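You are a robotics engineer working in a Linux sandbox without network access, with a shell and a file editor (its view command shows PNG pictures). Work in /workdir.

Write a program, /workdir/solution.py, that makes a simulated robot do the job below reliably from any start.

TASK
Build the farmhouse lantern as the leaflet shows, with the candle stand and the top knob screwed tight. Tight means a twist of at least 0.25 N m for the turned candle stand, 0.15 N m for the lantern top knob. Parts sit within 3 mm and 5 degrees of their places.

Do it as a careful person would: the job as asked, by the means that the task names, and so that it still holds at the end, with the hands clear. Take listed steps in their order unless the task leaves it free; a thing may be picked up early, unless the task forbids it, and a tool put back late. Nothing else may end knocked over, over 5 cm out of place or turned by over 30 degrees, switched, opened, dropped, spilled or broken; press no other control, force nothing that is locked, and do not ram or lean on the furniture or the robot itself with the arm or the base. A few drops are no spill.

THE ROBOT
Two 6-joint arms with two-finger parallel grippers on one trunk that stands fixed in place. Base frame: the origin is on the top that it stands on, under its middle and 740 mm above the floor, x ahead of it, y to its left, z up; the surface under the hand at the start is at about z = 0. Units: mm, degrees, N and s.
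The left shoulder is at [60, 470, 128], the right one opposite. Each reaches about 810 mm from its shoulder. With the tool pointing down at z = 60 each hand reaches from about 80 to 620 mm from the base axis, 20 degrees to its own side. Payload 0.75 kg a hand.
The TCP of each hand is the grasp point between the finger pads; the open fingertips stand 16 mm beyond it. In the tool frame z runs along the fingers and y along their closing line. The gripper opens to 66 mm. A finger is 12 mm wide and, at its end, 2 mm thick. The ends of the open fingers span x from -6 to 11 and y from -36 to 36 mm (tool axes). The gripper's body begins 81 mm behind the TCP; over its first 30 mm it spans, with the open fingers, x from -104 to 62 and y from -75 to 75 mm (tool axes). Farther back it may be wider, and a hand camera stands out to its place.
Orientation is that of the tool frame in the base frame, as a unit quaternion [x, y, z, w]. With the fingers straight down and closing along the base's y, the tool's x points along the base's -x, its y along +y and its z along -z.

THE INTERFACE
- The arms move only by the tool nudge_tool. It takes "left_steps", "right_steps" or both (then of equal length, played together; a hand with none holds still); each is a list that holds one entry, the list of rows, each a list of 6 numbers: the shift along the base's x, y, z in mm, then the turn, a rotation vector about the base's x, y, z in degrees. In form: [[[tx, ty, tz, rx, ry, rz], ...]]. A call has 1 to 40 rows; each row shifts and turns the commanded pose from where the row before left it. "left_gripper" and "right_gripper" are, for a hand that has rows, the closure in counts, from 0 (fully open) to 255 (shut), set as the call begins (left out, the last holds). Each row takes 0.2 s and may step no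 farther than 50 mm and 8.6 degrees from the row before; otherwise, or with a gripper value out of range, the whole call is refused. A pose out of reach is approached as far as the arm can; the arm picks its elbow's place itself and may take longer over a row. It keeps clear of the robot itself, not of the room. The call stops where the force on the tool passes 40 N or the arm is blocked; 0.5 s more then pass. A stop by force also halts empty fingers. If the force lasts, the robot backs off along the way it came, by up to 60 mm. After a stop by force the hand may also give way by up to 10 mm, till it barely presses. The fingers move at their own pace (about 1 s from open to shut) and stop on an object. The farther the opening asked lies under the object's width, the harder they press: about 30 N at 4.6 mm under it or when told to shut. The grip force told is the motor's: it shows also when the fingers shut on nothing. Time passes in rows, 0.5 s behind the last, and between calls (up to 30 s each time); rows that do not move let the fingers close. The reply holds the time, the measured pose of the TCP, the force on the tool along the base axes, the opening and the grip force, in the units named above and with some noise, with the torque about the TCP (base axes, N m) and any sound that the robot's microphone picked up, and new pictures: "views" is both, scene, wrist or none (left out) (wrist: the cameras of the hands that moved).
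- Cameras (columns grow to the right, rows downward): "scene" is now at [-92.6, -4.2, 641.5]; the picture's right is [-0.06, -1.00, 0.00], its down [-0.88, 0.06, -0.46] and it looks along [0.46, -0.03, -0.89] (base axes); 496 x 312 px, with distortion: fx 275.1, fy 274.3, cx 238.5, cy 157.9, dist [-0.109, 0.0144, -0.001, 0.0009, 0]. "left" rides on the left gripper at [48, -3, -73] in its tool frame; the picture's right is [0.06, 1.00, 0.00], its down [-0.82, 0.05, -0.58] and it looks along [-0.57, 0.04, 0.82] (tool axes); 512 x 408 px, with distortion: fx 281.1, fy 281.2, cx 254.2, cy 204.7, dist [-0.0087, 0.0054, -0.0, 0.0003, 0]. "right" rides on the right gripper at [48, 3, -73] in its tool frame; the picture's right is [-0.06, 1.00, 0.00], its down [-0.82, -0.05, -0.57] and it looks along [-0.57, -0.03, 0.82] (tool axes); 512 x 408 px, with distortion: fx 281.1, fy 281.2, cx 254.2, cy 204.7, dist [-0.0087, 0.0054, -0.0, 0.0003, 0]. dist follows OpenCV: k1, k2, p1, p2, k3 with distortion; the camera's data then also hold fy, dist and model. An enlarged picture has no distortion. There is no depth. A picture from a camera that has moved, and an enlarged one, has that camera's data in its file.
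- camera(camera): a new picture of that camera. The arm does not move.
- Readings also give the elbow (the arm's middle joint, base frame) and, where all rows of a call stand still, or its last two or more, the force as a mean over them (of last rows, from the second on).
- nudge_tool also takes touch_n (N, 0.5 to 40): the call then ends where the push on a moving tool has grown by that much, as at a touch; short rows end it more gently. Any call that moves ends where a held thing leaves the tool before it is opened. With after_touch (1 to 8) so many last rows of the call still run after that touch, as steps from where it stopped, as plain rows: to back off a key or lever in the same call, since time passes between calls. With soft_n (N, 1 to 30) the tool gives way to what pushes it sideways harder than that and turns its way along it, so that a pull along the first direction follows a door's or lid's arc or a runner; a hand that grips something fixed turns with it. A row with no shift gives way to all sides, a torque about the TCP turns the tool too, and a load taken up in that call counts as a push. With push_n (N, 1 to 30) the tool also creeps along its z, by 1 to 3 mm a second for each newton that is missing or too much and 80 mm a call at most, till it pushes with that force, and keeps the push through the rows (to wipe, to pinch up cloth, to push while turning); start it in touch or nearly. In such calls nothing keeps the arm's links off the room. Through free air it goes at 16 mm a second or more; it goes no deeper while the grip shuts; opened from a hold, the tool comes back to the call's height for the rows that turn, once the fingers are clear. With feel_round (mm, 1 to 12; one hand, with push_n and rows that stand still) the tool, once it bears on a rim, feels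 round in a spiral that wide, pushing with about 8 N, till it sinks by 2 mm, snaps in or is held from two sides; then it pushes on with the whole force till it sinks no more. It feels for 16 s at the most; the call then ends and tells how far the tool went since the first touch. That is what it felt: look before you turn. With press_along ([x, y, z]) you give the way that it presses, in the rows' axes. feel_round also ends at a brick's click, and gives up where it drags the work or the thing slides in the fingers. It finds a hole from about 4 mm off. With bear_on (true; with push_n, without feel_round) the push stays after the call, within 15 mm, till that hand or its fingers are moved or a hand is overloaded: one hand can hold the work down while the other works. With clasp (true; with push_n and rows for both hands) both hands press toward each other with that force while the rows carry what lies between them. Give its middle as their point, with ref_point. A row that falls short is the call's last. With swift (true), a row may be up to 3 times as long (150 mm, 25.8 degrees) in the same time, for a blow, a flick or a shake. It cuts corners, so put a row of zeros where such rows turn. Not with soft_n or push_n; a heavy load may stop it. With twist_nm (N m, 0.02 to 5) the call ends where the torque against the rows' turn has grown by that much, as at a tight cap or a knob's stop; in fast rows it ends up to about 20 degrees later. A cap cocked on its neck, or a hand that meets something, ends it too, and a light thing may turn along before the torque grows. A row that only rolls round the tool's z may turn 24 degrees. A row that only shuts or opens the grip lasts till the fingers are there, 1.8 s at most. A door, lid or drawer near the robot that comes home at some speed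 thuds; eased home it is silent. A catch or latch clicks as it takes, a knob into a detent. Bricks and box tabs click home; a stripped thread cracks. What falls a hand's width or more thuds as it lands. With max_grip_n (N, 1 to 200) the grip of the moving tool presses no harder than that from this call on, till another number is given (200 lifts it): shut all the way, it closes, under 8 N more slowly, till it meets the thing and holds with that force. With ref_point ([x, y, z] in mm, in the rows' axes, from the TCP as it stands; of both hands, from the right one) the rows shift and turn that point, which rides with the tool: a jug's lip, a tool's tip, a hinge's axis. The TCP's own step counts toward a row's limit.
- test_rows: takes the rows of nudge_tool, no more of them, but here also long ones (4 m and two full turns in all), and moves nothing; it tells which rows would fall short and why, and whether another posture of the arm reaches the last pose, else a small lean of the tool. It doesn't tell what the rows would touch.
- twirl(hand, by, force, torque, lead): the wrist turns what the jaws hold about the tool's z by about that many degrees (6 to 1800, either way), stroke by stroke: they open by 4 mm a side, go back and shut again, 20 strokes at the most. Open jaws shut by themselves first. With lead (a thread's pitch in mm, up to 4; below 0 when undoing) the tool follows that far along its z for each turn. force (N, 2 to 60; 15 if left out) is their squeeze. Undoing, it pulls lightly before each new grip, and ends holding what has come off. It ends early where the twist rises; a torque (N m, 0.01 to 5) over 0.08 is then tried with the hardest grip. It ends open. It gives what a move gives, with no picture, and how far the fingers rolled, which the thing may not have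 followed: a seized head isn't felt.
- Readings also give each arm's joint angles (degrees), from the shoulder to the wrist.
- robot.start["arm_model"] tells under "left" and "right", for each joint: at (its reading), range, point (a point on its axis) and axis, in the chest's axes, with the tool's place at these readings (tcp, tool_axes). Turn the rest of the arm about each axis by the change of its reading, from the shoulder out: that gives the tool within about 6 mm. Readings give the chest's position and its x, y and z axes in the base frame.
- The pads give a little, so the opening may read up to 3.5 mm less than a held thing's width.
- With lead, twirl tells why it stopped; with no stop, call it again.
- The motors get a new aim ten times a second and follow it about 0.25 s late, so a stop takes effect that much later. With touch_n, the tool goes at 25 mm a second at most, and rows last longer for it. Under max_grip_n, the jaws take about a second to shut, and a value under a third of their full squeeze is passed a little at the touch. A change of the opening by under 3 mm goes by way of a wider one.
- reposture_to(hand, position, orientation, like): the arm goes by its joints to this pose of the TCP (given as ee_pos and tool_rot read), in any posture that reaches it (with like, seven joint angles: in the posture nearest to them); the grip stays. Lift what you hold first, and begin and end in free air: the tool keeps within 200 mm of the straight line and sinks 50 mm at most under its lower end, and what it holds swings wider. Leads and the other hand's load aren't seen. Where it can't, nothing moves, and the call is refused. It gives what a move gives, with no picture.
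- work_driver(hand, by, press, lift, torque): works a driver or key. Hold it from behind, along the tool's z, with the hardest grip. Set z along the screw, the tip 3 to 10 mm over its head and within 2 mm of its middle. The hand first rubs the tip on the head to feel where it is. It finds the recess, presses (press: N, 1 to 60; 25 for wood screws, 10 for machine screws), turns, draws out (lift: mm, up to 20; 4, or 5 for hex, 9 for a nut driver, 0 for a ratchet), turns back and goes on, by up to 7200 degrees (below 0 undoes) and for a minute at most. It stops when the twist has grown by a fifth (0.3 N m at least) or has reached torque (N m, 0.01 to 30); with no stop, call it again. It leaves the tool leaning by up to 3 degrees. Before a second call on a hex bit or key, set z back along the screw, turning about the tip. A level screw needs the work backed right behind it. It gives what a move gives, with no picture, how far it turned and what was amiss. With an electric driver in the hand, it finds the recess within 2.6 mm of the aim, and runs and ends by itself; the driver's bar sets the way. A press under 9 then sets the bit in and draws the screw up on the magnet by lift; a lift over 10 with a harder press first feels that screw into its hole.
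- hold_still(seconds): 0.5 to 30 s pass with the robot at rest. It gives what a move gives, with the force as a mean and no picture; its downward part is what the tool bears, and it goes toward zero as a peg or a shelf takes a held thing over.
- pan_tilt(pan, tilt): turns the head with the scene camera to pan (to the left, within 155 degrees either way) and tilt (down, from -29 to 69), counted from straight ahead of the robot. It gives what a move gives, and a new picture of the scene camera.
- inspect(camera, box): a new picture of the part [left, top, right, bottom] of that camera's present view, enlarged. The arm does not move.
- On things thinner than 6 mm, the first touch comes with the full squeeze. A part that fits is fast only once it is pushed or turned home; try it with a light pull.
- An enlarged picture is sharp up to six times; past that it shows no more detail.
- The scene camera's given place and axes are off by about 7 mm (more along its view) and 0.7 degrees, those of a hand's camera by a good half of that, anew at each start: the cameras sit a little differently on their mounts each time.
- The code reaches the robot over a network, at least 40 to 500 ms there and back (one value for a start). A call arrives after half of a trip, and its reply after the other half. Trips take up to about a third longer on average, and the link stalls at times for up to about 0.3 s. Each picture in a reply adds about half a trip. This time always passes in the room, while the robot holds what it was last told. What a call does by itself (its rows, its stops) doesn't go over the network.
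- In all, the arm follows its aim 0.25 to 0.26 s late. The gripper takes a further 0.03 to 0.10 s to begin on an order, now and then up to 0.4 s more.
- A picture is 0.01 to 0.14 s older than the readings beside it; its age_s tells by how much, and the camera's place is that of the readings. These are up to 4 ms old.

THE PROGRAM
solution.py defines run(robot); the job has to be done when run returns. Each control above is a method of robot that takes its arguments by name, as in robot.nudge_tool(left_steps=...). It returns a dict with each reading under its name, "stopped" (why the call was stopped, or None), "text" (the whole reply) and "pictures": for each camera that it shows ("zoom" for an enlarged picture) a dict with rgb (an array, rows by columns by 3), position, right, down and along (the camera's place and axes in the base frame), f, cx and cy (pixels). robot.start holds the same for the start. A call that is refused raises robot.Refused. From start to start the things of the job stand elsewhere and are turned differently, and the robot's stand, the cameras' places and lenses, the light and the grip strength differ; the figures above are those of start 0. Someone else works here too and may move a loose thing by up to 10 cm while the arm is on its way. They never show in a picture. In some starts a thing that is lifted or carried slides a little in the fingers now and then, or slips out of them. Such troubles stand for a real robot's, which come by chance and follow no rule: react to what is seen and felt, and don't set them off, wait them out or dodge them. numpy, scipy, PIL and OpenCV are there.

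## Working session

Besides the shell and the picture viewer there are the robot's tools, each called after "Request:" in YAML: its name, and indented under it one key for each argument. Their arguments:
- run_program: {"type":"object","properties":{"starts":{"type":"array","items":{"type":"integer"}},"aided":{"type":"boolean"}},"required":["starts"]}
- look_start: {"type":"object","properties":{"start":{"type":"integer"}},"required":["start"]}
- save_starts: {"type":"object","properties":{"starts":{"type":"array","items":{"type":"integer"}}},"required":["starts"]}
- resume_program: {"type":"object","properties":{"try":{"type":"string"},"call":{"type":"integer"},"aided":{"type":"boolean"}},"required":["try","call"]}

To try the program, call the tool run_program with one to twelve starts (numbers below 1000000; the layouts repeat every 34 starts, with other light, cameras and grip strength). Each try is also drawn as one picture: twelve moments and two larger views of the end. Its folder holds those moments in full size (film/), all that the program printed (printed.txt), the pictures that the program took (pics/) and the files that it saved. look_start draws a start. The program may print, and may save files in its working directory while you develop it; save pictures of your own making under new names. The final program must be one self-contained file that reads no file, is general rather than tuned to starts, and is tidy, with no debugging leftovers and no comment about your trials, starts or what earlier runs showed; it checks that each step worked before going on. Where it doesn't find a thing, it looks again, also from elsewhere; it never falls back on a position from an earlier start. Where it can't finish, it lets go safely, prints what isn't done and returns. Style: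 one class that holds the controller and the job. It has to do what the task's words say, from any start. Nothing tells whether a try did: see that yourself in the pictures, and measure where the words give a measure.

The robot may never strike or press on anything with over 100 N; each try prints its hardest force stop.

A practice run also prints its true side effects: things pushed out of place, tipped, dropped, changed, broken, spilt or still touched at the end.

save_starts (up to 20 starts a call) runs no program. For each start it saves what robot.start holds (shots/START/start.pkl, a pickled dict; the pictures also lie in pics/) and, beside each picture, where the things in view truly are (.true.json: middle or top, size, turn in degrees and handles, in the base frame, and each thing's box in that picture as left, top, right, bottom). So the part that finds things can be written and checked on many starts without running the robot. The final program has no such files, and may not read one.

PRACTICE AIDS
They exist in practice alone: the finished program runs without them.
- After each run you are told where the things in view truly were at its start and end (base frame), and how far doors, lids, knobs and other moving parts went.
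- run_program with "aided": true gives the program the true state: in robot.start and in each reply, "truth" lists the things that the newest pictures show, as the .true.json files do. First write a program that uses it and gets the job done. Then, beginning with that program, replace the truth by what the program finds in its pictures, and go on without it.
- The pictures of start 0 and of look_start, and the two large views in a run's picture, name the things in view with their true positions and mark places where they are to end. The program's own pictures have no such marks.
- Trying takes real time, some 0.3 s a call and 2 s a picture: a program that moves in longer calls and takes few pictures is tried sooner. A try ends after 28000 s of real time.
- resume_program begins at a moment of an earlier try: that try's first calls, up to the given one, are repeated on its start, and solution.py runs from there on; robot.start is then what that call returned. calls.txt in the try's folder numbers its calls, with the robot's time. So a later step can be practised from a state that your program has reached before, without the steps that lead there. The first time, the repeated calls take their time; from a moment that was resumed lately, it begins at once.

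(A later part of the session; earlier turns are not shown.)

```bash
cd /workdir && sed -n 301,600p src/e_*.py
```

```text
        other = self.arms[arm is self.left]
        if goal is not arm.home and other.away:
            self.travel(other, other.home)
        if opening and abs(opening - arm.opening) > 1.5:
            if min(self.gaps(arm, arm.joints[None], width)[0] for width in np.linspace(arm.opening, opening, 4)) < 6:
                self.travel(arm, arm.home)
            self.drive({arm: [arm.aim] * int(abs(opening - arm.opening) / 14 + 1)}, opening)
        if self.drive({arm: arm.paced(self.route(arm, goal, opening or arm.opening), 0.8 if arm.load else 1.0)}):
            raise Mishap(f"the {arm.name} arm met something on its way")

    # ------------------------------------------------------------ looking

    def picture(self, camera, points, margin=12.0):
        """An enlarged view of those of the points that the camera can see."""
        wide = {arm.camera: arm.lens for arm in self.arms}.get(camera, self.scene_lens)
        size, local = np.array(wide["rgb"].shape[1::-1]), apply(inverse(camera.pose), points)
        depth = np.maximum(local[:, 2:], 20)
        slopes = np.clip(local[:, :2] / depth, -1.1, 1.1)
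        squared = (slopes ** 2).sum(axis=1, keepdims=True)
        pixels = slopes * (1 + wide["dist"][0] * squared + wide["dist"][1] * squared ** 2) * wide["f"] + [wide["cx"], wide["cy"]]
        spare = margin * wide["f"] / depth
        low, high = np.clip((pixels - spare).min(axis=0), 0, size), np.clip((pixels + spare).max(axis=0), 0, size)
        half = size / 2 * max(((high - low) / size).max(), 1 / 6)
        middle = np.clip((low + high) / 2, half, size - half)
        reply = self.call("inspect", camera=camera.name, box=np.r_[middle - half, middle + half].round(1).tolist())
        return View(reply["pictures"]["zoom"], camera)

    def picture_of(self, camera, bodies, margin=12.0):
        return self.picture(camera, np.vstack([apply(body.pose, body.shape.corners) for body in bodies]), margin)

    def fit(self, pairs, free, **options):
        return fit(pairs, free, self.screens, **options)

    def fit_anew(self, pairs, free, **options):
        return fit_anew(pairs, free, self.screens, **options)

    def tiles(self):
        boxes = [[left, top, left + 145, top + 91] for top in (30, 105, 180) for left in (0, 117, 234, 351)]
        return [self.call("inspect", camera="scene", box=tile)["pictures"]["zoom"] for tile in boxes]

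    def ground(self, place):
        """The height of what a thing at this place stands on."""
        if np.linalg.norm((place - self.floor.place)[:2]) < 95:
            return FLOOR_TOP
        inside = [(np.abs(apply(inverse(tray.pose), place)[:2]) < [150, 130]).all() for tray in self.trays]
        return TRAY_BED if any(inside) else 0.0

    def likeness(self, outline):
        """How well a fitted outline and the colour within it match the body, from 0 to about 0.4."""
        view, body = outline.view, outline.body
        score = outline.strength * min(1.0, len(outline.points) / 30)
        if body.name in TINTS and view.camera.name in self.casts:
            *tint, leeway = TINTS[body.name]
            off = np.linalg.norm((view.tint(body) - self.casts[view.camera.name] - tint) * [1, 1, 0.3])
            score *= 1.2 / (1 + (off / leeway / (1 if view.camera.name == "scene" else 2)) ** 4)
        return score

    def crowded(self, body):
        """Whether the body would stand where something else is."""
        points = apply(body.pose, body.shape.middle + (body.shape.cloud - body.shape.middle) * 0.5)
        points = np.vstack([points, points * [1, 1, 0] + (self.ground(body.middle) + 7) * UP])
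        return any(other.shape.distance(apply(inverse(other.pose), points)).min() < -1
                   for other in self.bodies if other.name != "tray" or body.name not in self.lost)

    def room_at(self, places, without):
        """How far each of the places on the table is from everything else."""
        points = np.vstack([apply(body.pose, body.shape.cloud) for body in self.bodies if body not in without])
        return KDTree(points[:, :2]).query(places[:, :2])[0]

    def find(self, name, view, poses, area, spacing, rough=None, widths=(2.5, 1.2, 0.6)):
        """The likeness and the likeliest place of a thing that lies in the area, in one of the poses."""
        best = (0.0, None)
        for pose in spot(rough or view, SHAPES[name], poses, area, spacing, 20 if name in ("knob", "bead") else 6):
            body = Node(name, pose, SHAPES[name])
            body.pivot, sight = body.shape.middle, view.camera.place - body.middle
            if not rough:
                body.pose = shifted(pose, sight * self.ground(body.middle) / sight[2])
            likeness = self.likeness(fit([(view, body)], {body: ON_TABLE}, widths=widths)[0])
            likeness /= 1 + 2 * sum(ghost.name == name and np.linalg.norm(ghost.middle - body.middle) < 15
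                                    and ghost.pose[:3, 2] @ body.pose[:3, 2] > 0.8 for ghost in self.ghosts)
            if likeness > best[0] and (rough or not self.crowded(body)):
                best = (likeness, body)
        return best

    def overview(self):
        """A fine and a rough view of the whole table from above."""
        tiles = self.tiles()
        return overhead(tiles, self.scene), overhead(tiles, self.scene, 260.0)

    def survey(self, pan, tilt):
        """Finds everything on the table, and with it the true place of the scene camera."""
        self.drive({arm: arm.paced([arm.aim, arm.home], 1.0) for arm in self.arms}, 66)
        self.loose, self.fixtures = [], [Node("pole", frame(), SHAPES["pole"])]
        self.fixtures += [Node("plinth", arm.zone.pose, SHAPES["plinth"]) for arm in self.arms]
        self.scene_lens = self.call("pan_tilt", pan=pan, tilt=tilt)["pictures"]["scene"]
        self.scene = Node("scene", camera_pose(self.scene_lens))
        view, rough = self.overview()
        pose = spot(rough, SHAPES["floor"], turned(range(0, 90, 5)), (60, 540, -240, 300), 160, 1)[0]
        self.floor = Node("floor", pose, SHAPES["floor"])
        free = {self.scene: SCENE_SPREAD, self.floor: ON_TABLE}
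        if fit([(view, self.floor)], free, widths=(5, 2.5, 1.2, 0.6))[0].support < 0.6:
            raise Mishap("the lantern floor was not found")
        self.built, self.site = [self.floor], self.floor.place
        self.casts["scene"] = view.tint(self.floor)
        for body in self.fixtures[1:] + [self.floor]:
            rough.blank(body)
        for name, poses, area, spacing, least in (
                ("leaflet", turned(range(-12, 13, 4)), (460, 620, -200, 280), 80, 0.25),
                ("tray", turned(np.arange(-15, 16, 2.5)), (220, 460, 180, 500), 160, 0.2),
                ("tray", turned(np.arange(-15, 16, 2.5)), (220, 460, -480, -160), 160, 0.2)):
            likeness, body = self.find(name, view, poses, area, spacing, rough, (6, 3, 1.5))
            if likeness > least:
                self.fixtures.append(body)
        self.find_loose(view, ["rib"])
        known = [self.floor] + self.trays + self.loose
        free = {self.scene: SCENE_SPREAD, **{body: ON_TABLE for body in known}}
        fit([(view, body) for body in known], free, widths=(3, 2, 1.2, 0.6, 0.35))
        self.find_loose(view, SEARCH_ORDER)

    def missing(self, name):
        """How many parts of that name have no known place."""
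        return STEPS.count(name) - sum(body.name == name for body in self.bodies)

    def forget(self, body):
        for group in (self.loose, self.built):
            if body in group:
                group.remove(body)

    def lose(self, body):
        self.forget(body)
        self.lost[body.name] = body.middle

    def doubt(self, body):
        """Gives up a loose part's place, and will be slow to believe in it again."""
        self.lose(body)
        self.ghosts.append(body)

    def search(self, view, name):
        """The likeness and the likeliest place of a loose part. One that was lost may have fallen, most likely nearby."""
        areas = [(180, 460, 100, 580) if name == "rib" else TABLE]
        if name in self.lost:
            x, y, _ = self.lost[name]
            areas = [(x - 210, x + 210, y - 210, y + 210), TABLE]
        found = []
        for area in areas:
            for poses in rests(name, name in self.lost):
                found.append(self.find(name, view, poses, area, 70 if len(poses) == 1 else 140))
            if max(likeness for likeness, _ in found) > 0.3:
                break
        return max(found, key=lambda item: item[0])

    def find_loose(self, view, names):
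        """Searches a view for those of the named parts whose places are not known."""
        for body in self.bodies:
            if body.name not in ("tray", "pole") and not (body is self.floor and self.lost):
                view.blank(body)
        for name in names:
            for _ in range(self.missing(name)):
                likeness, body = self.search(view, name)
                if likeness > (0.25 if name in ("rib", "stand", "roof", "block") else 0.12):
                    self.loose.append(body)
                    view.blank(body)

    def resurvey(self):
        """Looks whether the loose parts still are where they were, and searches for those that are not."""
        view = self.overview()[0]
        for body in list(self.loose):
            known = body.pose
            if len(Outline(view, body, self.built).points) > 0.7 * len(Outline(view, body).points):
                outline = fit([(view, body)], {body: ON_TABLE}, reach=10, widths=(1.2, 0.6))[0]
                if self.likeness(outline) < 0.15 or np.linalg.norm(body.place - known[:3, 3]) > 6:
                    self.lose(body)
                body.pose = known
        self.find_loose(view, SEARCH_ORDER)

    def scout(self):
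        """Searches with the hands' cameras for the parts that are still missing."""
        for arm, (x, y) in itertools.product(self.arms, LOOKOUTS):
            if not any(map(self.missing, PARTS)):
                return
            for joints in self.viewpoints(arm, np.array([x, y * arm.side, 0.0]), (45, 60, 75), (300, 360))[:1]:
                self.travel(arm, joints, 66)
                view = self.picture(arm.camera, apply(arm.camera.pose, box([-99, 99], [-99, 99], [50])))
                view.camera = Node(arm.name, arm.camera.pose)
                self.find_loose(view, SEARCH_ORDER)
        self.ghosts.clear()

    def measure_floor(self, view, reach):
        """Fits the floor, with all that stands on it, and tells how well that matches the view."""
        self.fit([(view, self.floor)], {self.floor: ON_TABLE}, reach=reach, widths=(2.5, 1.2))
        plain = [body for body in self.built if body.name in ("floor", "stand")]
        outlines = self.fit([(view, body) for body in plain], {self.floor: ON_TABLE}, widths=(1.2, 0.6, 0.35))
        return max(agreement(outlines), outlines[0].support * min(1.0, len(outlines[0].points) / 120))

    def look_at_floor(self):
        """Measures the floor anew with the scene camera and tells how far it has moved.

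        Where an arm hides it, it is taken to stand as it did."""
        before = self.floor.pose
        best = self.measure_floor(self.picture_of(self.scene, [self.floor]), 6), self.floor.pose
        if best[0] < 0.55:
            view, (x, y, _) = self.picture_of(self.scene, [self.floor], 110), before[:3, 3]
            poses = frame(rotation=rot_z(np.arange(-45, 45, 3.0)) @ before[:3, :3])
            self.floor.pose = spot(view, self.floor.shape, poses, (x - 120, x + 120, y - 120, y + 120), 60, 1)[0]
            self.fit([(view, self.floor)], {self.floor: ON_TABLE}, widths=(5, 2.5, 1.2))
            quality = self.measure_floor(self.picture_of(self.scene, [self.floor]), 6)
            if quality > max(best[0] + 0.1, 0.5):
                best = quality, self.floor.pose
        self.floor.pose = best[1] if best[0] > 0.42 else before
        if best[0] <= 0.42 and not any(arm.away for arm in self.arms):
            raise Mishap("the lantern floor is out of sight")
        return np.linalg.norm(self.floor.place - before[:3, 3])

    # ------------------------------------------------------------ calibrating

    def calibrate_cameras(self):
        """Finds where each hand's camera sits from the edges of the fingers in its pictures."""
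        pairs = {arm: [] for arm in self.arms}
        for opening in (66, 20):
            self.drive({arm: [arm.aim] * 4 for arm in self.arms}, opening)
            for arm in self.arms:
                fingers = Node("fingers", np.eye(4), finger_edges(arm.opening), arm.hand)
                pairs[arm].append((self.picture(arm.camera, apply(arm.hand.pose, fingers.shape.lines[:, 1]), 30), fingers))
        for arm in self.arms:
            fit(pairs[arm], {arm.camera: [3, 3, 3, 0.3, 0.3, 0.3]}, reach=9)

    def viewpoints(self, arm, target, elevations, distances):
        """Free and easy postures in which the hand's camera looks at a point, the most ordinary first."""
        heading, elevation, roll, distance = np.array(list(itertools.product(
            heading_of(target - arm.shoulder) + np.arange(-60, 61, 30), elevations, (-100, -50, 0, 50, 100), distances))).T
        axes = tool(heading, 90 - elevation, roll) @ rot_y(25)
        poses = frame(target - tool(heading, 90 - elevation)[..., 2] * distance[:, None] - axes @ arm.camera.local[:3, 3], axes)
        joints = arm.joints_for(poses)
        joints = joints[arm.strain(joints) < 2]
        if len(joints):
            joints = joints[self.gaps(arm, joints, 66) >= SIGHT - 1]
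        return joints[np.abs(joints - joints.sum(axis=0) / max(len(joints), 1)).sum(axis=1).argsort()]

    def sight_floor(self, arm):
        """The hand's true pose, from a picture of the floor; None where that does not show it well."""
        view, reckoned = self.picture_of(arm.camera, [self.floor], 45), arm.hand.pose
        best = (0.6, None)
        for angle in (0, 4, -4, 8, -8):
            arm.hand.pose = frame(self.floor.place, rot_z(angle)) @ shifted(reckoned, -self.floor.place)
            free = {arm.hand: [10, 10, 10, 3, 3, 3]}
            self.fit([(view, self.floor)], free, reach=45, widths=(8, 5, 3))
            support = self.fit([(view, self.floor)], free, reach=8)[0].support
            if support > best[0]:
                best = (support, arm.hand.pose)
                self.casts[arm.name] = view.tint(self.floor)
            if support > 0.72:
                break
        arm.hand.pose = reckoned
        return best[1]

    def solve_errors(self, sightings):
        """Fits the errors of both arms to pairs of readings and true poses."""
        def misses(values):
            terms = [((values.reshape(2, -1) - Arm.ERRORS) / Arm.ERROR_SPREAD).ravel(), (values[12:14] - values[27:29]) * 2]
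            for arm, errors in zip(self.arms, values.reshape(2, -1)):
                arm.errors = errors.copy()
                for joints, true in sightings[arm]:
                    floor = frame(apply(inverse(true), self.floor.place))
                    terms.append(step_between(true @ floor, arm.pose_at(joints) @ floor) / [0.7, 0.7, 0.7, 0.25, 0.25, 0.25])
            return np.concatenate(terms)

        result = least_squares(misses, np.r_[self.left.errors, self.right.errors], loss="soft_l1", f_scale=2, diff_step=None)
        return misses(result.x)

    def calibrate_arms(self):
        """Learns how the hands' true poses differ from the readings."""
        sightings = {arm: [] for arm in self.arms}
        for arm in self.arms:
            for _ in range(3):
                sightings[arm] = []
                for joints in varied(self.viewpoints(arm, self.floor.place, (35, 50, 65, 80), (240, 310)), 7):
                    self.travel(arm, joints, 66)
                    true = self.sight_floor(arm)
                    if true is not None:
                        sightings[arm].append((arm.joints, true))
                        self.solve_errors(sightings)
                self.travel(arm, arm.home)
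                if self.look_at_floor() < 1.5 and len(sightings[arm]) >= 5:
                    break
            else:
                raise Mishap(f"the {arm.name} arm could not be calibrated")
        return sightings
```

```bash
cd /workdir && cat src/f_*.py
```

```text
    # ------------------------------------------------------------ picking up

    def pick_costs(self, arm, body):
        """The cost of each grasp on the body."""
        hands = body.pose @ grasps(body.name)[0]
        costs = self.costs(arm, [hands, backed(hands, 30), backed(hands, STANDOFF)], opening_for(body.name, 9),
                           close=[body] + self.built, ground=self.ground(body.middle))
        return costs + arm.strain(arm.joints_for(shifted(hands, 30 * UP))) / 2

    def put_costs(self, arm, body, seat, hands, pivots=()):
        """The cost of each grasp at a seat; also with the part pivoted between the pads by the given angles.

        A small part should not be hidden from the scene camera. Once it is held, it may be let go a little high."""
        hands = shifted(seat @ hands, LEEWAY * (body is arm.load) * UP)
        stages = [hands @ frame(PAD, rot_y(angle)) @ frame(-PAD) for angle in pivots]
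        stages += [hands, backed(hands, 40), shifted(hands, (PARTS[body.name].clear + 12) * UP)]
        costs = self.costs(arm, stages, opening_for(body.name, 5), close=self.built, without=[body], ground=0)
        if body.name in ("bead", "knob"):
            sight = seat[:3, 3] + np.outer(range(10, 150, 15), unit(self.scene.place - seat[:3, 3]))
            gaps = hand_shape(PARTS[body.name].width).distance(apply(inverse(hands), sight).reshape(-1, 3))
            costs += np.clip(1 - gaps.reshape(costs.shape + (-1,)).min(axis=-1) / 4, 0, 1.5)
        return costs

    def best_carry(self, body, seats):
        """The cheapest way to take a body to one of the seats: cost, arm, grasp and seat."""
        best = (np.inf, None, None, None)
        hands, drawbacks = grasps(body.name)
        for arm in self.arms:
            picks = self.pick_costs(arm, body)
            kinds = np.flatnonzero(np.isfinite(picks).any(axis=0))
            for seat in seats if len(kinds) else ():
                puts = self.put_costs(arm, body, seat.pose, hands[:, kinds], (-5, 5) if body.name == "rib" else ())
                costs = (picks.min(axis=0) + drawbacks)[kinds] + 1.5 * puts.min(axis=0)
                kind = kinds[costs.argmin()]
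                if costs.min() < best[0]:
                    best = (costs.min(), arm, hands[picks[:, kind].argmin(), kind], seat)
        return best

    def sight_part(self, arm, body, reach, earlier=()):
        """Measures a part from the hand that is about to take it, with any earlier views of it. Returns the view."""
        view, before = self.picture_of(arm.camera, [body], reach + 4), body.pose
        body.pivot = body.shape.middle
        outlines = self.fit_anew([(view, body)], {body: [reach, reach, 2.5, 0.5, 0.5, 4]}, reach=reach, tries=4)
        if body.name in self.lost and body in self.loose and not earlier:
            flat, body.pose = (1.15 * match(outlines), body.pose, outlines), before
            outlines = self.fit_anew([(view, body)], {body: ASKEW}, reach=reach, tries=30, scatter=ASKEW)
            _, body.pose, outlines = max(flat, (match(outlines), body.pose, outlines), key=lambda item: item[0])
        if outlines[0].support < 0.55 or outlines[0].strength < 0.04:
            body.pose = before
            if body in self.loose:
                self.doubt(body)
            raise Mishap(f"the {body.name} is not where it was")
        view.camera = Node(arm.name, arm.camera.pose)
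        if earlier:
            self.fit([(each, body) for each in (view, *earlier)], {body: [2, 2, 2, 0.5, 0.5, 2]}, widths=(1, 0.6, 0.35))
        return view

    def sight_load(self, arm):
        """Looks how the part sits in the fingers. Only a far better match counts as a slip."""
        body, view = arm.load, self.picture_of(arm.camera, [arm.load], 10)
        outlines = self.fit_anew([(view, body)], {body: STEADY}, tries=6)
        fits, held = [(1.5 * match(outlines), body.local)], body.local
        for spread, tries in [(IN_HAND, 10)] + [(SLIPPED, 40)] * (outlines[0].support < 0.65):
            body.local = held
            outlines = self.fit_anew([(view, body)], {body: spread}, reach=3, tries=tries, scatter=spread)
            fits.append((match(outlines), body.local))
        body.local = max(fits, key=lambda item: item[0])[1]

    def clasp(self, arm, body, grasp):
        self.settle(arm, body.pose @ grasp, 1.5)
        self.grip(arm, 0)
        if not PARTS[body.name].width - 6 < arm.opening < PARTS[body.name].width + 3:
            raise Mishap(f"the fingers did not get hold of the {body.name}")

    def hold(self, arm, body, grasp):
        """Notes a part as the hand's load. The pads have centred it and turned it flat to themselves."""
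        body.attach(arm.hand)
        along = unit(grasp[2, :3] * [1, 0, 1])
        body.pivot, body.axes = apply(grasp, PAD), np.c_[np.cross([0, 1, 0], along), [0, 1, 0], along]
        drift, body.local = body.drift(inverse(grasp)), inverse(grasp)
        body.nudge(drift * [1, 0, 1, 0, 1, 0])
        self.forget(body)
        self.loose.append(body)
        arm.load = body

    def pick(self, arm, body, grasp):
        """Takes hold of a loose part, if the grasp still suits it when it is seen from close by."""
        arm.bias, reckoned = np.zeros(6), body.middle
        self.travel(arm, arm.joints_for(backed(body.pose @ grasp, STANDOFF)), opening_for(body.name, 9))
        view = self.sight_part(arm, body, 20)
        hands = shifted(body.pose @ grasp, np.outer([0, 1], reckoned - body.middle) * [1, 1, 0])
        room = {"close": self.bodies, "without": [body], "ground": self.ground(body.middle) - 3}
        if self.gaps(arm, arm.joints_for(hands), arm.opening, **room).max() < -12:
            raise Mishap(f"the {body.name} lies otherwise than it seemed")
        self.settle(arm, backed(body.pose @ grasp, 24), 2.5)
        self.sight_part(arm, body, 4, [view])
        self.clasp(arm, body, grasp)
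        arm.source = body.pose
        self.hold(arm, body, grasp)

    def lift(self, arm):
        self.retreat(arm, 70 * UP)
        self.sight_load(arm)

    # ------------------------------------------------------------ putting in place

    def seats(self, name):
        """The places where a part may go next, each riding on what carries it."""
        part = PARTS[name]
        if name != "rib":
            return [Node(name, frame(part.seat * UP), parent=self.part(part.support))]
        seats = [Node(name, pose @ frame([MORTISE_RADIUS, 0, part.seat]), parent=self.floor)
                 for pose in turned(range(0, 360, 90))]
        return [seat for seat in seats if all(np.linalg.norm(seat.place - rib.place) > 30 for rib in self.ribs)]

    def observe(self, arm, body, spread):
        """Measures the hand and a part against what has been built, with the hand's camera and the scene camera.

        Returns the part's outlines."""
        reckoned, high = arm.hand.pose, self.part("block")
        near = self.picture_of(arm.camera, [body], 8)
        wide = self.picture_of(arm.camera, [high] if high else [self.floor] + self.ribs, 20 if high else 6)
        scene = Node("scene", self.scene.pose)
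        far = self.picture(scene, np.vstack([apply(body.pose, body.shape.corners), body.place - 40 * UP]), 25)
        others = [other for other in self.built if other is not body]
        plain = [other for other in others if other.name not in ("dish", "chimney", "ring")]
        free = {arm.hand: HAND_SPREAD, scene: [1, 1, 1, 0.1, 0.1, 0.1]}
        self.fit([(view, other) for view in (wide, far) for other in plain], free, widths=(4, 2.5, 1.2))
        arm.hand.axes = axes_along(body.middle - arm.camera.place)
        self.fit_anew([(near, body), (far, body)], {body: spread, arm.hand: [0.2, 0.2, 2, FIXED, FIXED, FIXED]}, reach=3)
        arm.hand.axes = np.eye(3)
        free.update({other: WOBBLE[other.name] for other in others if other.name in WOBBLE})
        outlines = self.fit([(view, other) for other in others + [body] for view in (near, wide, far)],
                            {**free, body: spread}, widths=(1.5, 0.8, 0.4))
        arm.bias = arm.bias + step_between(reckoned, arm.hand.pose)
        return outlines[-3:]

    def holding(self, arm, seat, height, offset=(0, 0)):
        """The hand's pose that has its load that high over a seat."""
        return seat.pose @ frame([*offset, height]) @ inverse(arm.load.local)

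    def hover(self, arm, seat, height, within, offset=(0, 0)):
        self.settle(arm, self.holding(arm, seat, height, offset), within, arm.load.local[:3, 3])

    def height_over(self, arm, seat):
        """Looks how high the load is over its seat. A slip along its axis is noted; a lean is left to its guide."""
        before = arm.load.local
        self.sight_load(arm)
        arm.load.local = before @ frame(apply(inverse(before), arm.load.local[:3, 3]) * UP)
        return seat.locate(arm.load)[2]

    def lower(self, arm, seat, height, speed, offset):
        """Lowers the load toward that height over its seat, and tells the height that it has reached."""
        self.glide(arm, self.holding(arm, seat, height, offset), speed, pressing=True, touch_n=20)
        return self.height_over(arm, seat)

    def wiggle(self, arm, seat, height, offset):
        """Turns the load to and fro while it is aimed at that height, so that it slides down a chamfer."""
        poses = seat.pose @ frame([*offset, height], rot_z(4 * np.sin(np.arange(1, 17) * np.pi / 4)))
        self.drive({arm: arm.joints_for(poses @ inverse(arm.load.local))}, pressing=True)
        return self.height_over(arm, seat)

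    def sink(self, arm, seat, height, enough, speed, offset):
        """Lowers the load, with a wiggle where it stays higher than enough, and tells the height that it has reached."""
        reached = self.lower(arm, seat, height, speed, offset)
        return reached if reached < enough else self.wiggle(arm, seat, height - 2, offset)

    def approach(self, arm, seat):
        """Brings the load over its seat, turned as suits the arm best, and follows the lantern if that has been moved."""
        body, part = arm.load, PARTS[arm.load.name]
        turns = symmetries(body.name)
        arm.bias = np.zeros(6)
        for _ in range(4):
            costs = self.put_costs(arm, body, seat.pose, turns @ inverse(body.local))
            if not np.isfinite(costs).any():
                break
            seat.local = seat.local @ turns[costs.argmin()]
            goals = arm.joints_for(np.array([self.holding(arm, seat, part.clear + rise) for rise in (26, 19, 12)]))
            self.travel(arm, goals[np.isfinite(arm.strain(goals)).argmax()])
            if self.look_at_floor() < 6:
                self.observe(arm, body, IN_HAND)
                if part.clear > part.entry:
                    self.hover(arm, seat, part.clear + 7, 2.0)
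                    self.observe(arm, body, IN_HAND)
                    self.hover(arm, seat, part.clear + 5, 1.5)
                    if self.glide(arm, self.holding(arm, seat, part.entry + 7), 0.15, touch_n=20):
                        raise Mishap(f"something is in the way of the {body.name}")
                return
        raise Mishap(f"the {body.name} cannot be put in place as it is held")

    def push_home(self, arm, seat, offset=(0, 0)):
        """Takes the load down its guide, and tells the height that it has reached."""
        rest = resting_height(arm.load.name)
        return self.sink(arm, seat, rest - 5, rest + 2, 0.15, offset)

    def crown_risen(self):
        """Whether the roof stands high, as it does when a knob that has caught on its thread is pulled."""
        return self.glimpse(self.part("roof"), [0.5, 0.5, 5, 1, 1, FIXED])[3][2, 3] > PARTS["roof"].seat + 3.5

    def enter(self, arm, seat):
        """Takes the load into its guide and down to where it rests. Where it sticks, it is eased and aimed anew.

        The hand's camera sees distance worst, so later tries aim nearer and farther."""
        body, part = arm.load, PARTS[arm.load.name]
        rest, height = resting_height(body.name), part.entry
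        deep_enough = rest + 1.7 if body.name in SCREWS else min(part.entry / 2, 12)
        for attempt, farther in enumerate((0, 0, 1.5, -1.5, 3, -3)):
            self.hover(arm, seat, height + 5, 2.0)
            if attempt:
                self.look_at_floor()
            self.observe(arm, body, IN_HAND)
            if not np.isfinite(self.put_costs(arm, body, seat.pose, inverse(body.local)[None])[0]):
                raise Mishap(f"the {body.name} has turned too far in the fingers")
            offset = -farther * unit(seat.locate(arm.camera)[:2])
            self.hover(arm, seat, height + 3, 1.0, offset)
            inside = height + 1 - 0.6 * part.probe
            height = self.sink(arm, seat, max(height - part.probe, rest - 5), inside, 0.06, offset)
            if height < inside:
                height = self.push_home(arm, seat, offset)
            if height > deep_enough or body.name == "knob":
                self.observe(arm, body, IN_HAND)
                height = min(seat.locate(body)[2], part.entry)
            if height < deep_enough and np.hypot(*seat.locate(body)[:2]) < (2.3 if body.name == "knob" else 6):
                return
            height = part.entry if height < deep_enough else height
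            self.glide(arm, self.holding(arm, seat, height + 5, offset), 0.3)
            if body.name == "knob" and self.crown_risen():
                self.lower(arm, seat, rest - 4, 0.06, (0, 0))
                return
        raise Mishap(f"the {body.name} does not go in")

    def release(self, arm, body, distance=40):
        arm.load = None
        self.grip(arm, opening_for(body.name, 5))
        self.retreat(arm, -distance * arm.hand.pose[:3, 2])

    def shows(self, arm, body):
        """Measures a part that is thought to be in the lantern, and tells whether it is there at all."""
        before = body.local
        if agreement(self.observe(arm, body, [0.2, 0.2, 2, 1, 1, 1] if body.name == "rib" else [1, 1, 2, 2, 2, 1])) > 0.52:
            return True
        body.local = before
        return False

    def seated(self, body, seat, leeway=2.3):
        return seat.locate(body)[2] < resting_height(body.name) + leeway and lean_of(inverse(seat.pose) @ body.pose) < 4

    def install(self, body, seat, height=0.0):
        """Notes a part as resting on its seat, or as that high over it if that is higher."""
        body.attach(seat.parent)
        body.local, body.pivot = shifted(seat.local, max(height, resting_height(body.name)) * UP), 10 * UP
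        self.forget(body)
        self.built.append(body)

    def leave(self, arm, seat):
        """Lets go of the load in its place. Where it stays high, the hand takes it again and works it down."""
        body, grasp = arm.load, inverse(arm.load.local)
        for leeway in (2.3, 3.0, 4.0):
            if not arm.load:
                self.clasp(arm, body, grasp)
                self.hold(arm, body, grasp)
                self.wiggle(arm, seat, resting_height(body.name) - 10, (0, 0))
            self.install(body, seat, seat.locate(body)[2] / 2)
            self.release(arm, body)
            if not self.shows(arm, body):
                break
            if self.seated(body, seat, leeway):
                return
        self.lose(body)
        raise Mishap(f"the {body.name} does not sit in its place")

    def guided(self, body, seat):
        """Whether the body is in the guide of that seat."""
        *across, height = seat.locate(body)
        return np.hypot(*across) < 4 and -15 < height < PARTS[body.name].entry - 2

    def put(self, arm, seat):
        """Puts the part that the hand has taken hold of in its place. It may be in its guide already."""
        if self.guided(arm.load, seat):
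            turns = seat.pose @ symmetries(arm.load.name)
            seat.pose = turns[(turns[:, :3, 0] @ arm.load.pose[:3, 0]).argmax()]
            self.push_home(arm, seat)
        else:
            self.lift(arm)
            self.approach(arm, seat)
            self.enter(arm, seat)
        self.leave(arm, seat)

    def spots(self, body, count):
        """Free places on the table, well apart and handy for both arms, at which a part may be set down."""
        places = box(range(130, 470, 30), range(-420, 421, 30), [0])
        room = self.room_at(places, [body])
        order = np.argsort(np.linalg.norm(places - [250, 0, 0], axis=1) - 3 * np.minimum(room - body.size, 60))
        chosen = []
        for place in places[order[room[order] > body.size + 10]]:
            if len(chosen) < count and all(np.linalg.norm(place - other) > 100 for other in chosen):
                chosen.append(place)
        poses = rests(body.name)[0]
        return [shifted(poses[len(poses) // 2], place + self.ground(place) * UP) for place in chosen]

    def set_down(self, arm, poses):
        """Puts the load down on the table, in the first of these poses of it that the hand can give it."""
        body = arm.load
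        for rise, pose in itertools.product((0, LEEWAY, 3 * LEEWAY), poses):
            hands = shifted(pose, rise * UP) @ symmetries(body.name) @ inverse(body.local)
            costs = self.costs(arm, [hands, backed(hands, 40), shifted(hands, 30 * UP)], opening_for(body.name, 5),
                               close=[body], ground=self.ground(apply(pose, body.shape.middle)) - 1.5)
            if np.isfinite(costs).any():
                break
        else:
            raise Mishap(f"the {body.name} cannot be set down")
        hand = hands[costs.argmin()]
        pose = shifted(hand @ body.local, -rise * UP)
        self.travel(arm, arm.joints_for(shifted(hand, 30 * UP)))
        self.settle(arm, shifted(hand, 12 * UP), 3)
        self.glide(arm, shifted(hand, -2 * UP), 0.2, pressing=True)
        body.attach(None)
        body.pose = pose
        self.release(arm, body)

    def best_relay(self, body):
        """The cheapest way to a place on the table from which a part is easier to put in: cost, arm, grasp and place."""
        best, own = (np.inf, None, None, None), body.pose
        for pose in self.spots(body, 7):
            cost, arm, grasp, _ = self.best_carry(body, [Node(body.name, pose)])
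            if cost < best[0]:
                body.pose = pose
                cost += self.best_turn(body)[0] if body.name == "rib" else self.best_carry(body, self.seats(body.name))[0]
                body.pose = own
                best = min(best, (cost, arm, grasp, pose), key=lambda item: item[0])
        return best

    # ------------------------------------------------------------ turning

    def swing(self, arm, axis, angle, weight, speed, shift=np.zeros(3), **options):
        """Turns the hand clockwise about an upright axis that rides on it, while it presses down with that force.

        Tells whether it was stopped, and how far it has turned."""
        shares, start = np.linspace(0, 1, int(angle / 5) + 2), arm.pose_at(arm.aim)
        path = arm.joints_for(shifted(swung(start, apply(start, axis), -angle * shares), shares[:, None] * shift))
        fine = (np.abs(np.diff(path, axis=0, prepend=path[:1])) < 25) & (path > arm.LOW - 4) & (path < arm.HIGH + 4)
        path = path[np.logical_and.accumulate(fine.all(axis=1))]
        if len(path) < 2:
            return None, 0.0
        rows = arm.paced(path, speed)
        stopped = self.drive({arm: np.vstack([rows[:1], arm.bearing(rows, weight)])}, pressing=True, **options)
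        return stopped, angle * shares[np.abs(path - arm.joints).sum(axis=1).argmin()]

    def best_stroke(self, body, wanted):
        """The arm and the grasp that can turn a screwed part farthest toward the wanted angle, and how far that is."""
        hands = frame(PARTS[body.name].grip * UP, tool(0, np.arange(0, 81, 10))) @ frame(-PAD * UP)
        hands = turned(range(0, -360, -10))[:, None] @ hands
        poses, opening = body.pose @ hands, opening_for(body.name, 9)
        strokes = []
        for arm in self.arms:
            starts, costs = (self.costs(arm, [poses, backed(poses, 30)], opening, close=self.built, without=ignored)
                             for ignored in ([body], self.built))
            joints = arm.joints_for(poses)
            smooth = np.abs(np.roll(joints, -1, axis=0) - joints).max(axis=2) < 22
            for limit, fewest, drawback in ((3.5, 4, 0), (9, 2, 500)):
                for first, kind in np.argwhere(starts < limit):
                    run = np.roll(costs[:, kind], -first)
                    count = np.argmin(np.r_[(run[1:] < limit) & np.roll(smooth[:, kind], -first)[:-1], False])
                    angle = min(10 * count, wanted)
                    worth = angle - 10 * (run[:int(angle / 10) + 1].mean() + starts[first, kind]) - 5 * kind
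                    if count >= fewest:
                        strokes.append((worth - drawback, arm, hands[first, kind], angle))
        if not strokes:
            raise Mishap(f"no hand can turn the {body.name}")
        return max(strokes, key=lambda stroke: stroke[0])[1:]

    def take_to_turn(self, body, wanted):
        """Takes hold of a screwed part. Returns the arm, the part's axis in the hand, and how far the hand can turn."""
        arm, grasp, angle = self.best_stroke(body, wanted)
        seated = body.local
        try:
            self.travel(arm, arm.joints_for(backed(body.pose @ grasp, 30)), opening_for(body.name, 9))
            self.sight_part(arm, body, 5)
            self.clasp(arm, body, grasp)
            return arm, apply(inverse(arm.hand.pose), body.place) * [1, 0, 1], angle
        finally:
            body.local = seated

    def stroke(self, body, wanted):
        """Turns a screwed part on by one stroke, and pulls it further where it resists.

        Tells how far it turned freely, and whether it then held against the twist."""
        *_, twist, weight = SCREWS[body.name]
        arm, axis, angle = self.take_to_turn(body, wanted)
        before = self.floor.pose
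        stopped, angle = self.swing(arm, axis, angle - 12, weight, 1.3 if wanted > 90 else 0.5, twist_nm=twist)
        if stopped:
            self.swing(arm, axis, 20, weight, 0.25)
        self.release(arm, body, 30)
        self.look_at_floor()
        along = -step_between(before, self.floor.pose)[5]
        return max(angle - along, 0), bool(stopped) or along > 15

    def screw(self, body):
        """Screws a part down till it has gone the thread's length and holds against the twist in stroke after stroke."""
        name, thread, seat = body.name, SCREWS[body.name], frame(PARTS[body.name].seat * UP)
        firm = 0
        while firm < (2 if self.wound[name] > 0.8 * thread.turn else 6):
            angle, held = self.stroke(body, 90 if firm else 372)
            firm = held + firm * (held and angle < 45)
            self.wound[name] += max(angle, 10)
            body.local = shifted(seat, thread.height * max(1 - self.wound[name] / thread.turn, 0) * UP)
            if self.wound[name] > 1.6 * thread.turn:
                break
        body.local = seat
        if not self.shows(max(self.arms, key=lambda arm: arm.away), body) or body.local[2, 3] > seat[2, 3] + 2.5:
            self.wound[name] = 0.5 * thread.turn
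            raise Mishap(f"the {name} is not screwed down")
        body.local = seat
        self.tight.append(body)

    def berth(self):
        """A free place for the lantern, close to where it first stood, that the arms reach well."""
        places = self.site + np.array([radius * level(angle) for radius in (0, 14, 27, 40) for angle in range(0, 360, 20)])
        cramped = np.maximum(118 - self.room_at(places, self.built), 0)
        return places[(np.linalg.norm(places - HANDY, axis=1) + 5 * cramped).argmin()]

    def turn_floor(self, wanted):
        """Turns the lantern clockwise by its candle stand, which that keeps tight."""
        stand = self.part("stand")
        arm, axis, angle = self.take_to_turn(stand, wanted)
        before, shift = arm.hand.pose, np.clip(self.berth() - self.floor.place, -22, 22) * min(angle / 60, 1)
        self.swing(arm, axis, angle + 7, 1.0, 0.7, shift)
        self.floor.pose = frame(apply(arm.hand.pose, axis) * [1, 1, 0],
                                rot_z(step_between(before, arm.hand.pose)[5]) @ self.floor.pose[:3, :3])
        self.release(arm, stand, 45)
        self.look_at_floor()

    def best_turn(self, rib):
        """The cost of putting a rib in, and how far the lantern should first be turned clockwise for that."""
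        own, seats, costs = self.floor.pose, self.seats("rib"), {}
        for angle in range(0, 360, 15):
            if min(costs.values(), default=np.inf) > 2.5 + angle / 90:
                self.floor.pose = swung(own, own[:3, 3], [-angle])[0]
                costs[angle] = self.best_carry(rib, seats)[0] + 2 * (angle > 0) + angle / 90
        self.floor.pose = own
        return min((cost, angle) for angle, cost in costs.items())
```

```bash
cd /workdir && cat src/g_*.py; cat dev/s2.py dev/ob.py dev/s3.py
```

```text
    # ------------------------------------------------------------ checking and recovering

    def clear_hands(self):
        """Sets down what a hand holds, unless that is in its guide, and takes both arms out of the way."""
        for arm in self.arms:
            body = arm.load
            if body and any(self.guided(body, seat) for seat in self.seats(body.name)):
                self.lose(body)
                self.release(arm, body)
            elif body:
                self.retreat(arm, (PARTS[body.name].clear + 15) * UP)
                self.sight_load(arm)
                self.set_down(arm, [arm.source] * (self.ground(arm.source[:3, 3]) < FLOOR_TOP) + self.spots(body, 9))
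            elif arm.away and self.gaps(arm, arm.joints[None], arm.opening)[0] < 15:
                self.grip(arm, min(arm.opening + 12, 66))
                self.retreat(arm, -40 * arm.hand.pose[:3, 2])
        for arm in self.arms:
            if arm.away:
                self.travel(arm, arm.home)

    def glimpse(self, body, spread):
        """How well the scene camera shows a part in the lantern: support, strength and size of its outline, and its pose."""
        view, known = self.picture_of(self.scene, [body], 10 + 2 * spread[2]), body.local
        outline = self.fit_anew([(view, body)], {body: spread}, tries=10, scatter=spread)[0]
        result, body.local = (outline.support, outline.strength, len(outline.points), body.local), known
        return result

    def examine(self, body):
        """Tells from a close look with a hand's camera whether a part is in the lantern."""
        for arm in sorted(self.arms, key=lambda arm: np.linalg.norm(arm.shoulder - body.middle)):
            for joints in self.viewpoints(arm, body.middle, (15, 30, 45), (body.size + 130, body.size + 170))[:1]:
                arm.bias = np.zeros(6)
                self.travel(arm, joints, 66)
                there = self.shows(arm, body)
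                self.travel(arm, arm.home)
                if there:
                    return True
        return False

    def review(self):
        """Checks that each part that has been put in is still in its place."""
        self.look_at_floor()
        for body in self.built[1:]:
            support, strength, *_ = self.glimpse(body, [0.7, 0.7, 1, 0.7, 0.7, 0.7])
            if (support < 0.6 or strength < 0.1) and not self.examine(body):
                self.lose(body)

    def search_seats(self, name):
        """Looks whether a part that was lost near the lantern has come to rest in its guide."""
        for seat in self.seats(name):
            if self.missing(name) and np.linalg.norm((self.lost.get(name, UP) - self.floor.place)[:2]) < 110:
                body = Node(name, seat.pose, SHAPES[name])
                self.install(body, seat)
                support, _, count, body.local = self.glimpse(body, [0.7, 0.7, PARTS[name].entry / 3, 1, 1, 1])
                if (support < 0.4 and count > 40) or not self.examine(body):
                    self.forget(body)
                elif not self.seated(body, seat):
                    self.forget(body)
                    body.attach(None)
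                    self.loose.append(body)

    def recover(self):
        """After a mishap: frees the hands, and finds out anew where everything is."""
        self.clear_hands()
        self.review()
        self.search_seats(self.undone()[0])
        self.resurvey()
        self.scout()

    # ------------------------------------------------------------ the job as a whole

    def undone(self):
        """The steps of the leaflet that are still to do, in their order."""
        done = collections.Counter(body.name for body in self.built if body.name not in SCREWS or body in self.tight)
        return [name for index, name in enumerate(STEPS) if done[name] < STEPS[:index + 1].count(name)]

    def work_on(self, name):
        """Takes a step of the leaflet, or prepares it."""
        if name in SCREWS and self.part(name):
            return self.screw(self.part(name))
        bodies = [body for body in self.loose if body.name == name]
        if not bodies:
            raise Mishap(f"the {name} was not found")
        body = min(bodies, key=lambda body: np.linalg.norm(body.middle - self.floor.place))
        self.look_at_floor()
        cost, angle = self.best_turn(body) if name == "rib" else (np.inf, 0)
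        if angle and cost < AWKWARD + 4:
            return self.turn_floor(angle)
        carry = self.best_carry(body, self.seats(name))
        cost, arm, grasp, pose = self.best_relay(body) if carry[0] > AWKWARD else carry
        if cost + 4 < carry[0]:
            self.pick(arm, body, grasp)
            self.lift(arm)
            return self.set_down(arm, [pose])
        cost, arm, grasp, seat = carry
        if arm is None:
            self.doubt(body)
            raise Mishap(f"no hand can take the {name} to its place")
        self.pick(arm, body, grasp)
        return self.put(arm, seat)

    def assemble(self):
        """Works through the leaflet. A step that goes wrong is tried again, in another way where there is one."""
        rounds, mishap = collections.Counter(), None
        while steps := self.undone():
            rounds[len(steps)] += 1
            if rounds[len(steps)] > 12:
                raise mishap or Mishap(f"no headway is made with the {steps[0]}")
            try:
                if mishap:
                    self.recover()
                    mishap = None
                for name in self.undone()[:1]:
                    self.work_on(name)
                if len(self.undone()) < len(steps):
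                    self.setbacks.clear()
                if not self.undone():
                    self.clear_hands()
                    self.review()
            except Mishap as trouble:
                mishap = trouble
                self.setbacks += [arm.hand.pose for arm in self.arms if arm.away]

    def prepare(self):
        """Surveys the table and calibrates the cameras and the arms; where that fails, with the head turned otherwise."""
        for pan, tilt in ((0, 58), (6, 54), (-6, 62)):
            try:
                self.survey(pan, tilt)
                self.calibrate_cameras()
                self.calibrate_arms()
                return self.scout()
            except Mishap as trouble:
                mishap = trouble
                self.clear_hands()
        raise mishap

    def build(self):
        try:
            self.prepare()
            self.assemble()
        except Mishap as mishap:
            print(f"Giving up: {mishap}. Not done: {', '.join(self.undone())}.")
        with contextlib.suppress(Mishap):
            self.clear_hands()


def run(robot):
    LanternBuilder(robot).build()
from ob import *
import multiprocessing as mp, time
def error(m,b,body):
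    base=b.part('block') if body.name in('roof','ring','bead','knob') else b.floor
    rel=centre(body)-centre(base); tb=np.array(tr(m,base.name)['centre'])
    return rel-(np.array(tr(m,body.name,tb+rel)['centre'])-tb)
def one(a):
    m,mode=a
    b,arm,body=setup(m)
    if NAMES[body.name] not in m['fresh'] or (body.name in('roof','ring','bead','knob') and not b.part('block')): return None
    if 'nominal' in mode:
        for x in b.built:
            if x.name in('block','roof','ring','bead') and x is not body: x.local=upright(frame(PARTS[x.name].seat*UP),heading_of(x.local[:3,0]))
        arm.bias=np.zeros(6); arm.hand.pose=arm.pose_at(arm.joints)
    e0=error(m,b,body); t=time.process_time()
    if m['held']: outs=b.observe(arm,body,IN_HAND)
    else: outs=b.observe(arm,body,[0.2, 0.2, 2, 1, 1, 1] if body.name == "rib" else [1, 1, 2, 2, 2, 1])
    e=error(m,b,body)
    return dict(run=m['run'],n=m['n'],name=body.name,held=m['held'],e0=e0,e=e,agree=agreement(outs),t=time.process_time()-t,lean=lean_of(body.pose),tl=tr(m,body.name,centre(body))['tilt'],h=tr(m,body.name,centre(body))['centre'][2],bl=tr(m,'block')['tilt'])
def report(R,show=2.2):
    for name in PARTS:
        for held in (True,False):
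            r=[x for x in R if x['name']==name and x['held']==held]
            if not r: continue
            E=np.array([x['e'] for x in r]); E0=np.array([x['e0'] for x in r]); h=np.hypot(*E[:,:2].T); h0=np.hypot(*E0[:,:2].T)
            print('%-7s %d n=%2d before xy %.1f/%.1f | xy med %.1f max %.1f  z mean %.1f sd %.1f  mean xy %s t %.1f'%(name,held,len(r),np.median(h0),h0.max(),np.median(h),h.max(),E[:,2].mean(),E[:,2].std(),E[:,:2].mean(0).round(1),np.mean([x['t'] for x in r])))
    for x in R:
        if np.hypot(*x['e'][:2])>show or abs(x['e'][2])>show+.5: print('  ',x['run'],x['n'],x['name'],int(x['held']),x['e0'].round(1),x['e'].round(1),'ag %.2f lean %.0f/%d h %d bl %d'%(x['agree'],x['lean'],x['tl'],x['h'],x['bl']))
if __name__=='__main__':
    names=sys.argv[1].split(',') if sys.argv[1]!='all' else list(PARTS); mode=sys.argv[2:]
    M=[m for m in moments(R26) if m['name'] in names]
    with mp.Pool(2) as p: R=[r for r in p.map(one,[(m,mode) for m in M],1) if r]
    pickle.dump(R,open('/tmp/s2.pkl','wb')); report(R,99 if 'q' in mode else 2.2)
"collects the observe moments of runs"
from lib import *
import re
NAMES={'floor':'lantern floor','dish':'small glass dish','votive':'flameless votive','chimney':'glass chimney','rib':'lantern rib','block':'lantern crown block','roof':'tin lantern roof','ring':'boxwood ring','bead':'large spacer bead','stand':'turned candle stand','knob':'lantern top knob'}
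def collect(run):
    L=Log(run); out=[]; T={}; last=-1; hist={}
    for n in sorted(L):
        seen={}
        for o in L[n][2].get('truth') or []: seen.setdefault(o['name'],[]).append(o)
        T={**T,**seen}; hist[n]=(T,set(seen))
    for n,w in events(run,r's observe '):
        if not os.path.exists(rundir(run)+'/st/%04d.pkl'%(n-3)): continue
        fresh=hist[n][1]|hist[n-1][1]|hist[n-2][1]
        out.append(dict(run=run,n=n,arm=w[1],name=w[2],held=w[3].startswith('(3,'),pics=[L[k][2]['pictures']['zoom'] for k in (n-2,n-1,n)],truth=hist[n][0],fresh=fresh))
    return out
def moments(runs):
    out=[]
    for r in runs:
        f='/tmp/ob_%s.pkl'%r
        if not os.path.exists(f): pickle.dump(collect(r),open(f,'wb'))
        out+=pickle.load(open(f,'rb'))
    return out
def pic(p): return {**p,'rgb':cv2.imdecode(p['rgb'],1)}
class Pics:
    Refused=Fake.Refused
    def __init__(s,m): s.p=list(m['pics'])
    def inspect(s,**k): return {'pictures':{'zoom':pic(s.p.pop(0))}}
def setup(m):
    b=state(m['run'],m['n']-3); b.robot=Pics(m); arm=b.left if m['arm']=='left' else b.right
    body=arm.load if m['held'] else [x for x in b.built if x.name==m['name']][-1]
    return b,arm,body
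def centre(body):
    c=body.shape.corners; return apply(body.pose,(c.min(0)+c.max(0))/2)
def tr(m,name,near=None):
    os_=m['truth'][NAMES[name]]
    return min(os_,key=lambda o:0 if near is None else np.linalg.norm(np.array(o['centre'])-near))
R26=['026_%d'%k for k in (1,2,3,4,6,9)]
if __name__=='__main__':
    M=moments(R26)
    print(collections.Counter((m['name'],m['held']) for m in M))
    print(M[-1]['truth'][NAMES['knob']])
from s2 import *
import lib
m=[m for m in moments([sys.argv[1]]) if m['n']==int(sys.argv[2])][0]
b,arm,body=setup(m)
for x in b.built:
    if x.name in('block','roof','ring','bead') and x is not body: x.local=upright(frame(PARTS[x.name].seat*UP),heading_of(x.local[:3,0]))
arm.bias=np.zeros(6); arm.hand.pose=arm.pose_at(arm.joints)
h0=arm.hand.pose; l0=body.local; B=b.part('block') or b.floor; b0=B.local
print('sight hand',unit(body.middle-arm.camera.place),'scene',unit(body.middle-b.scene.place),'e0',error(m,b,body), 'local',body.local[:3,3],apply(body.local,PARTS[body.name].grip*UP))
last=[]
for nm in('fit','fit_anew'):
    def g(s,pairs,free,nm=nm,f=getattr(LanternBuilder,nm),**k):
        o=f(s,pairs,free,**k); last[:]=o
        print(nm,'e',error(m,b,body),'hand',step_between(h0,arm.hand.pose),'body',body.drift(l0),'block',B.drift(b0),[x.drift(b.scene.pose) for x in free if x.name=='scene'])
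        print('    ',' '.join('%s:%s %.2f/%d'%(x.view.camera.name[0],x.body.name[:3],x.support,len(x.points)) for x in o if len(x.points)>5))
        return o
    setattr(LanternBuilder,nm,g)
b.observe(arm,body,IN_HAND)
vs=list({o.view:1 for o in last})
mont([draw(v,last) for v in vs],'/workdir/pics/m.png',3,1.15)
```

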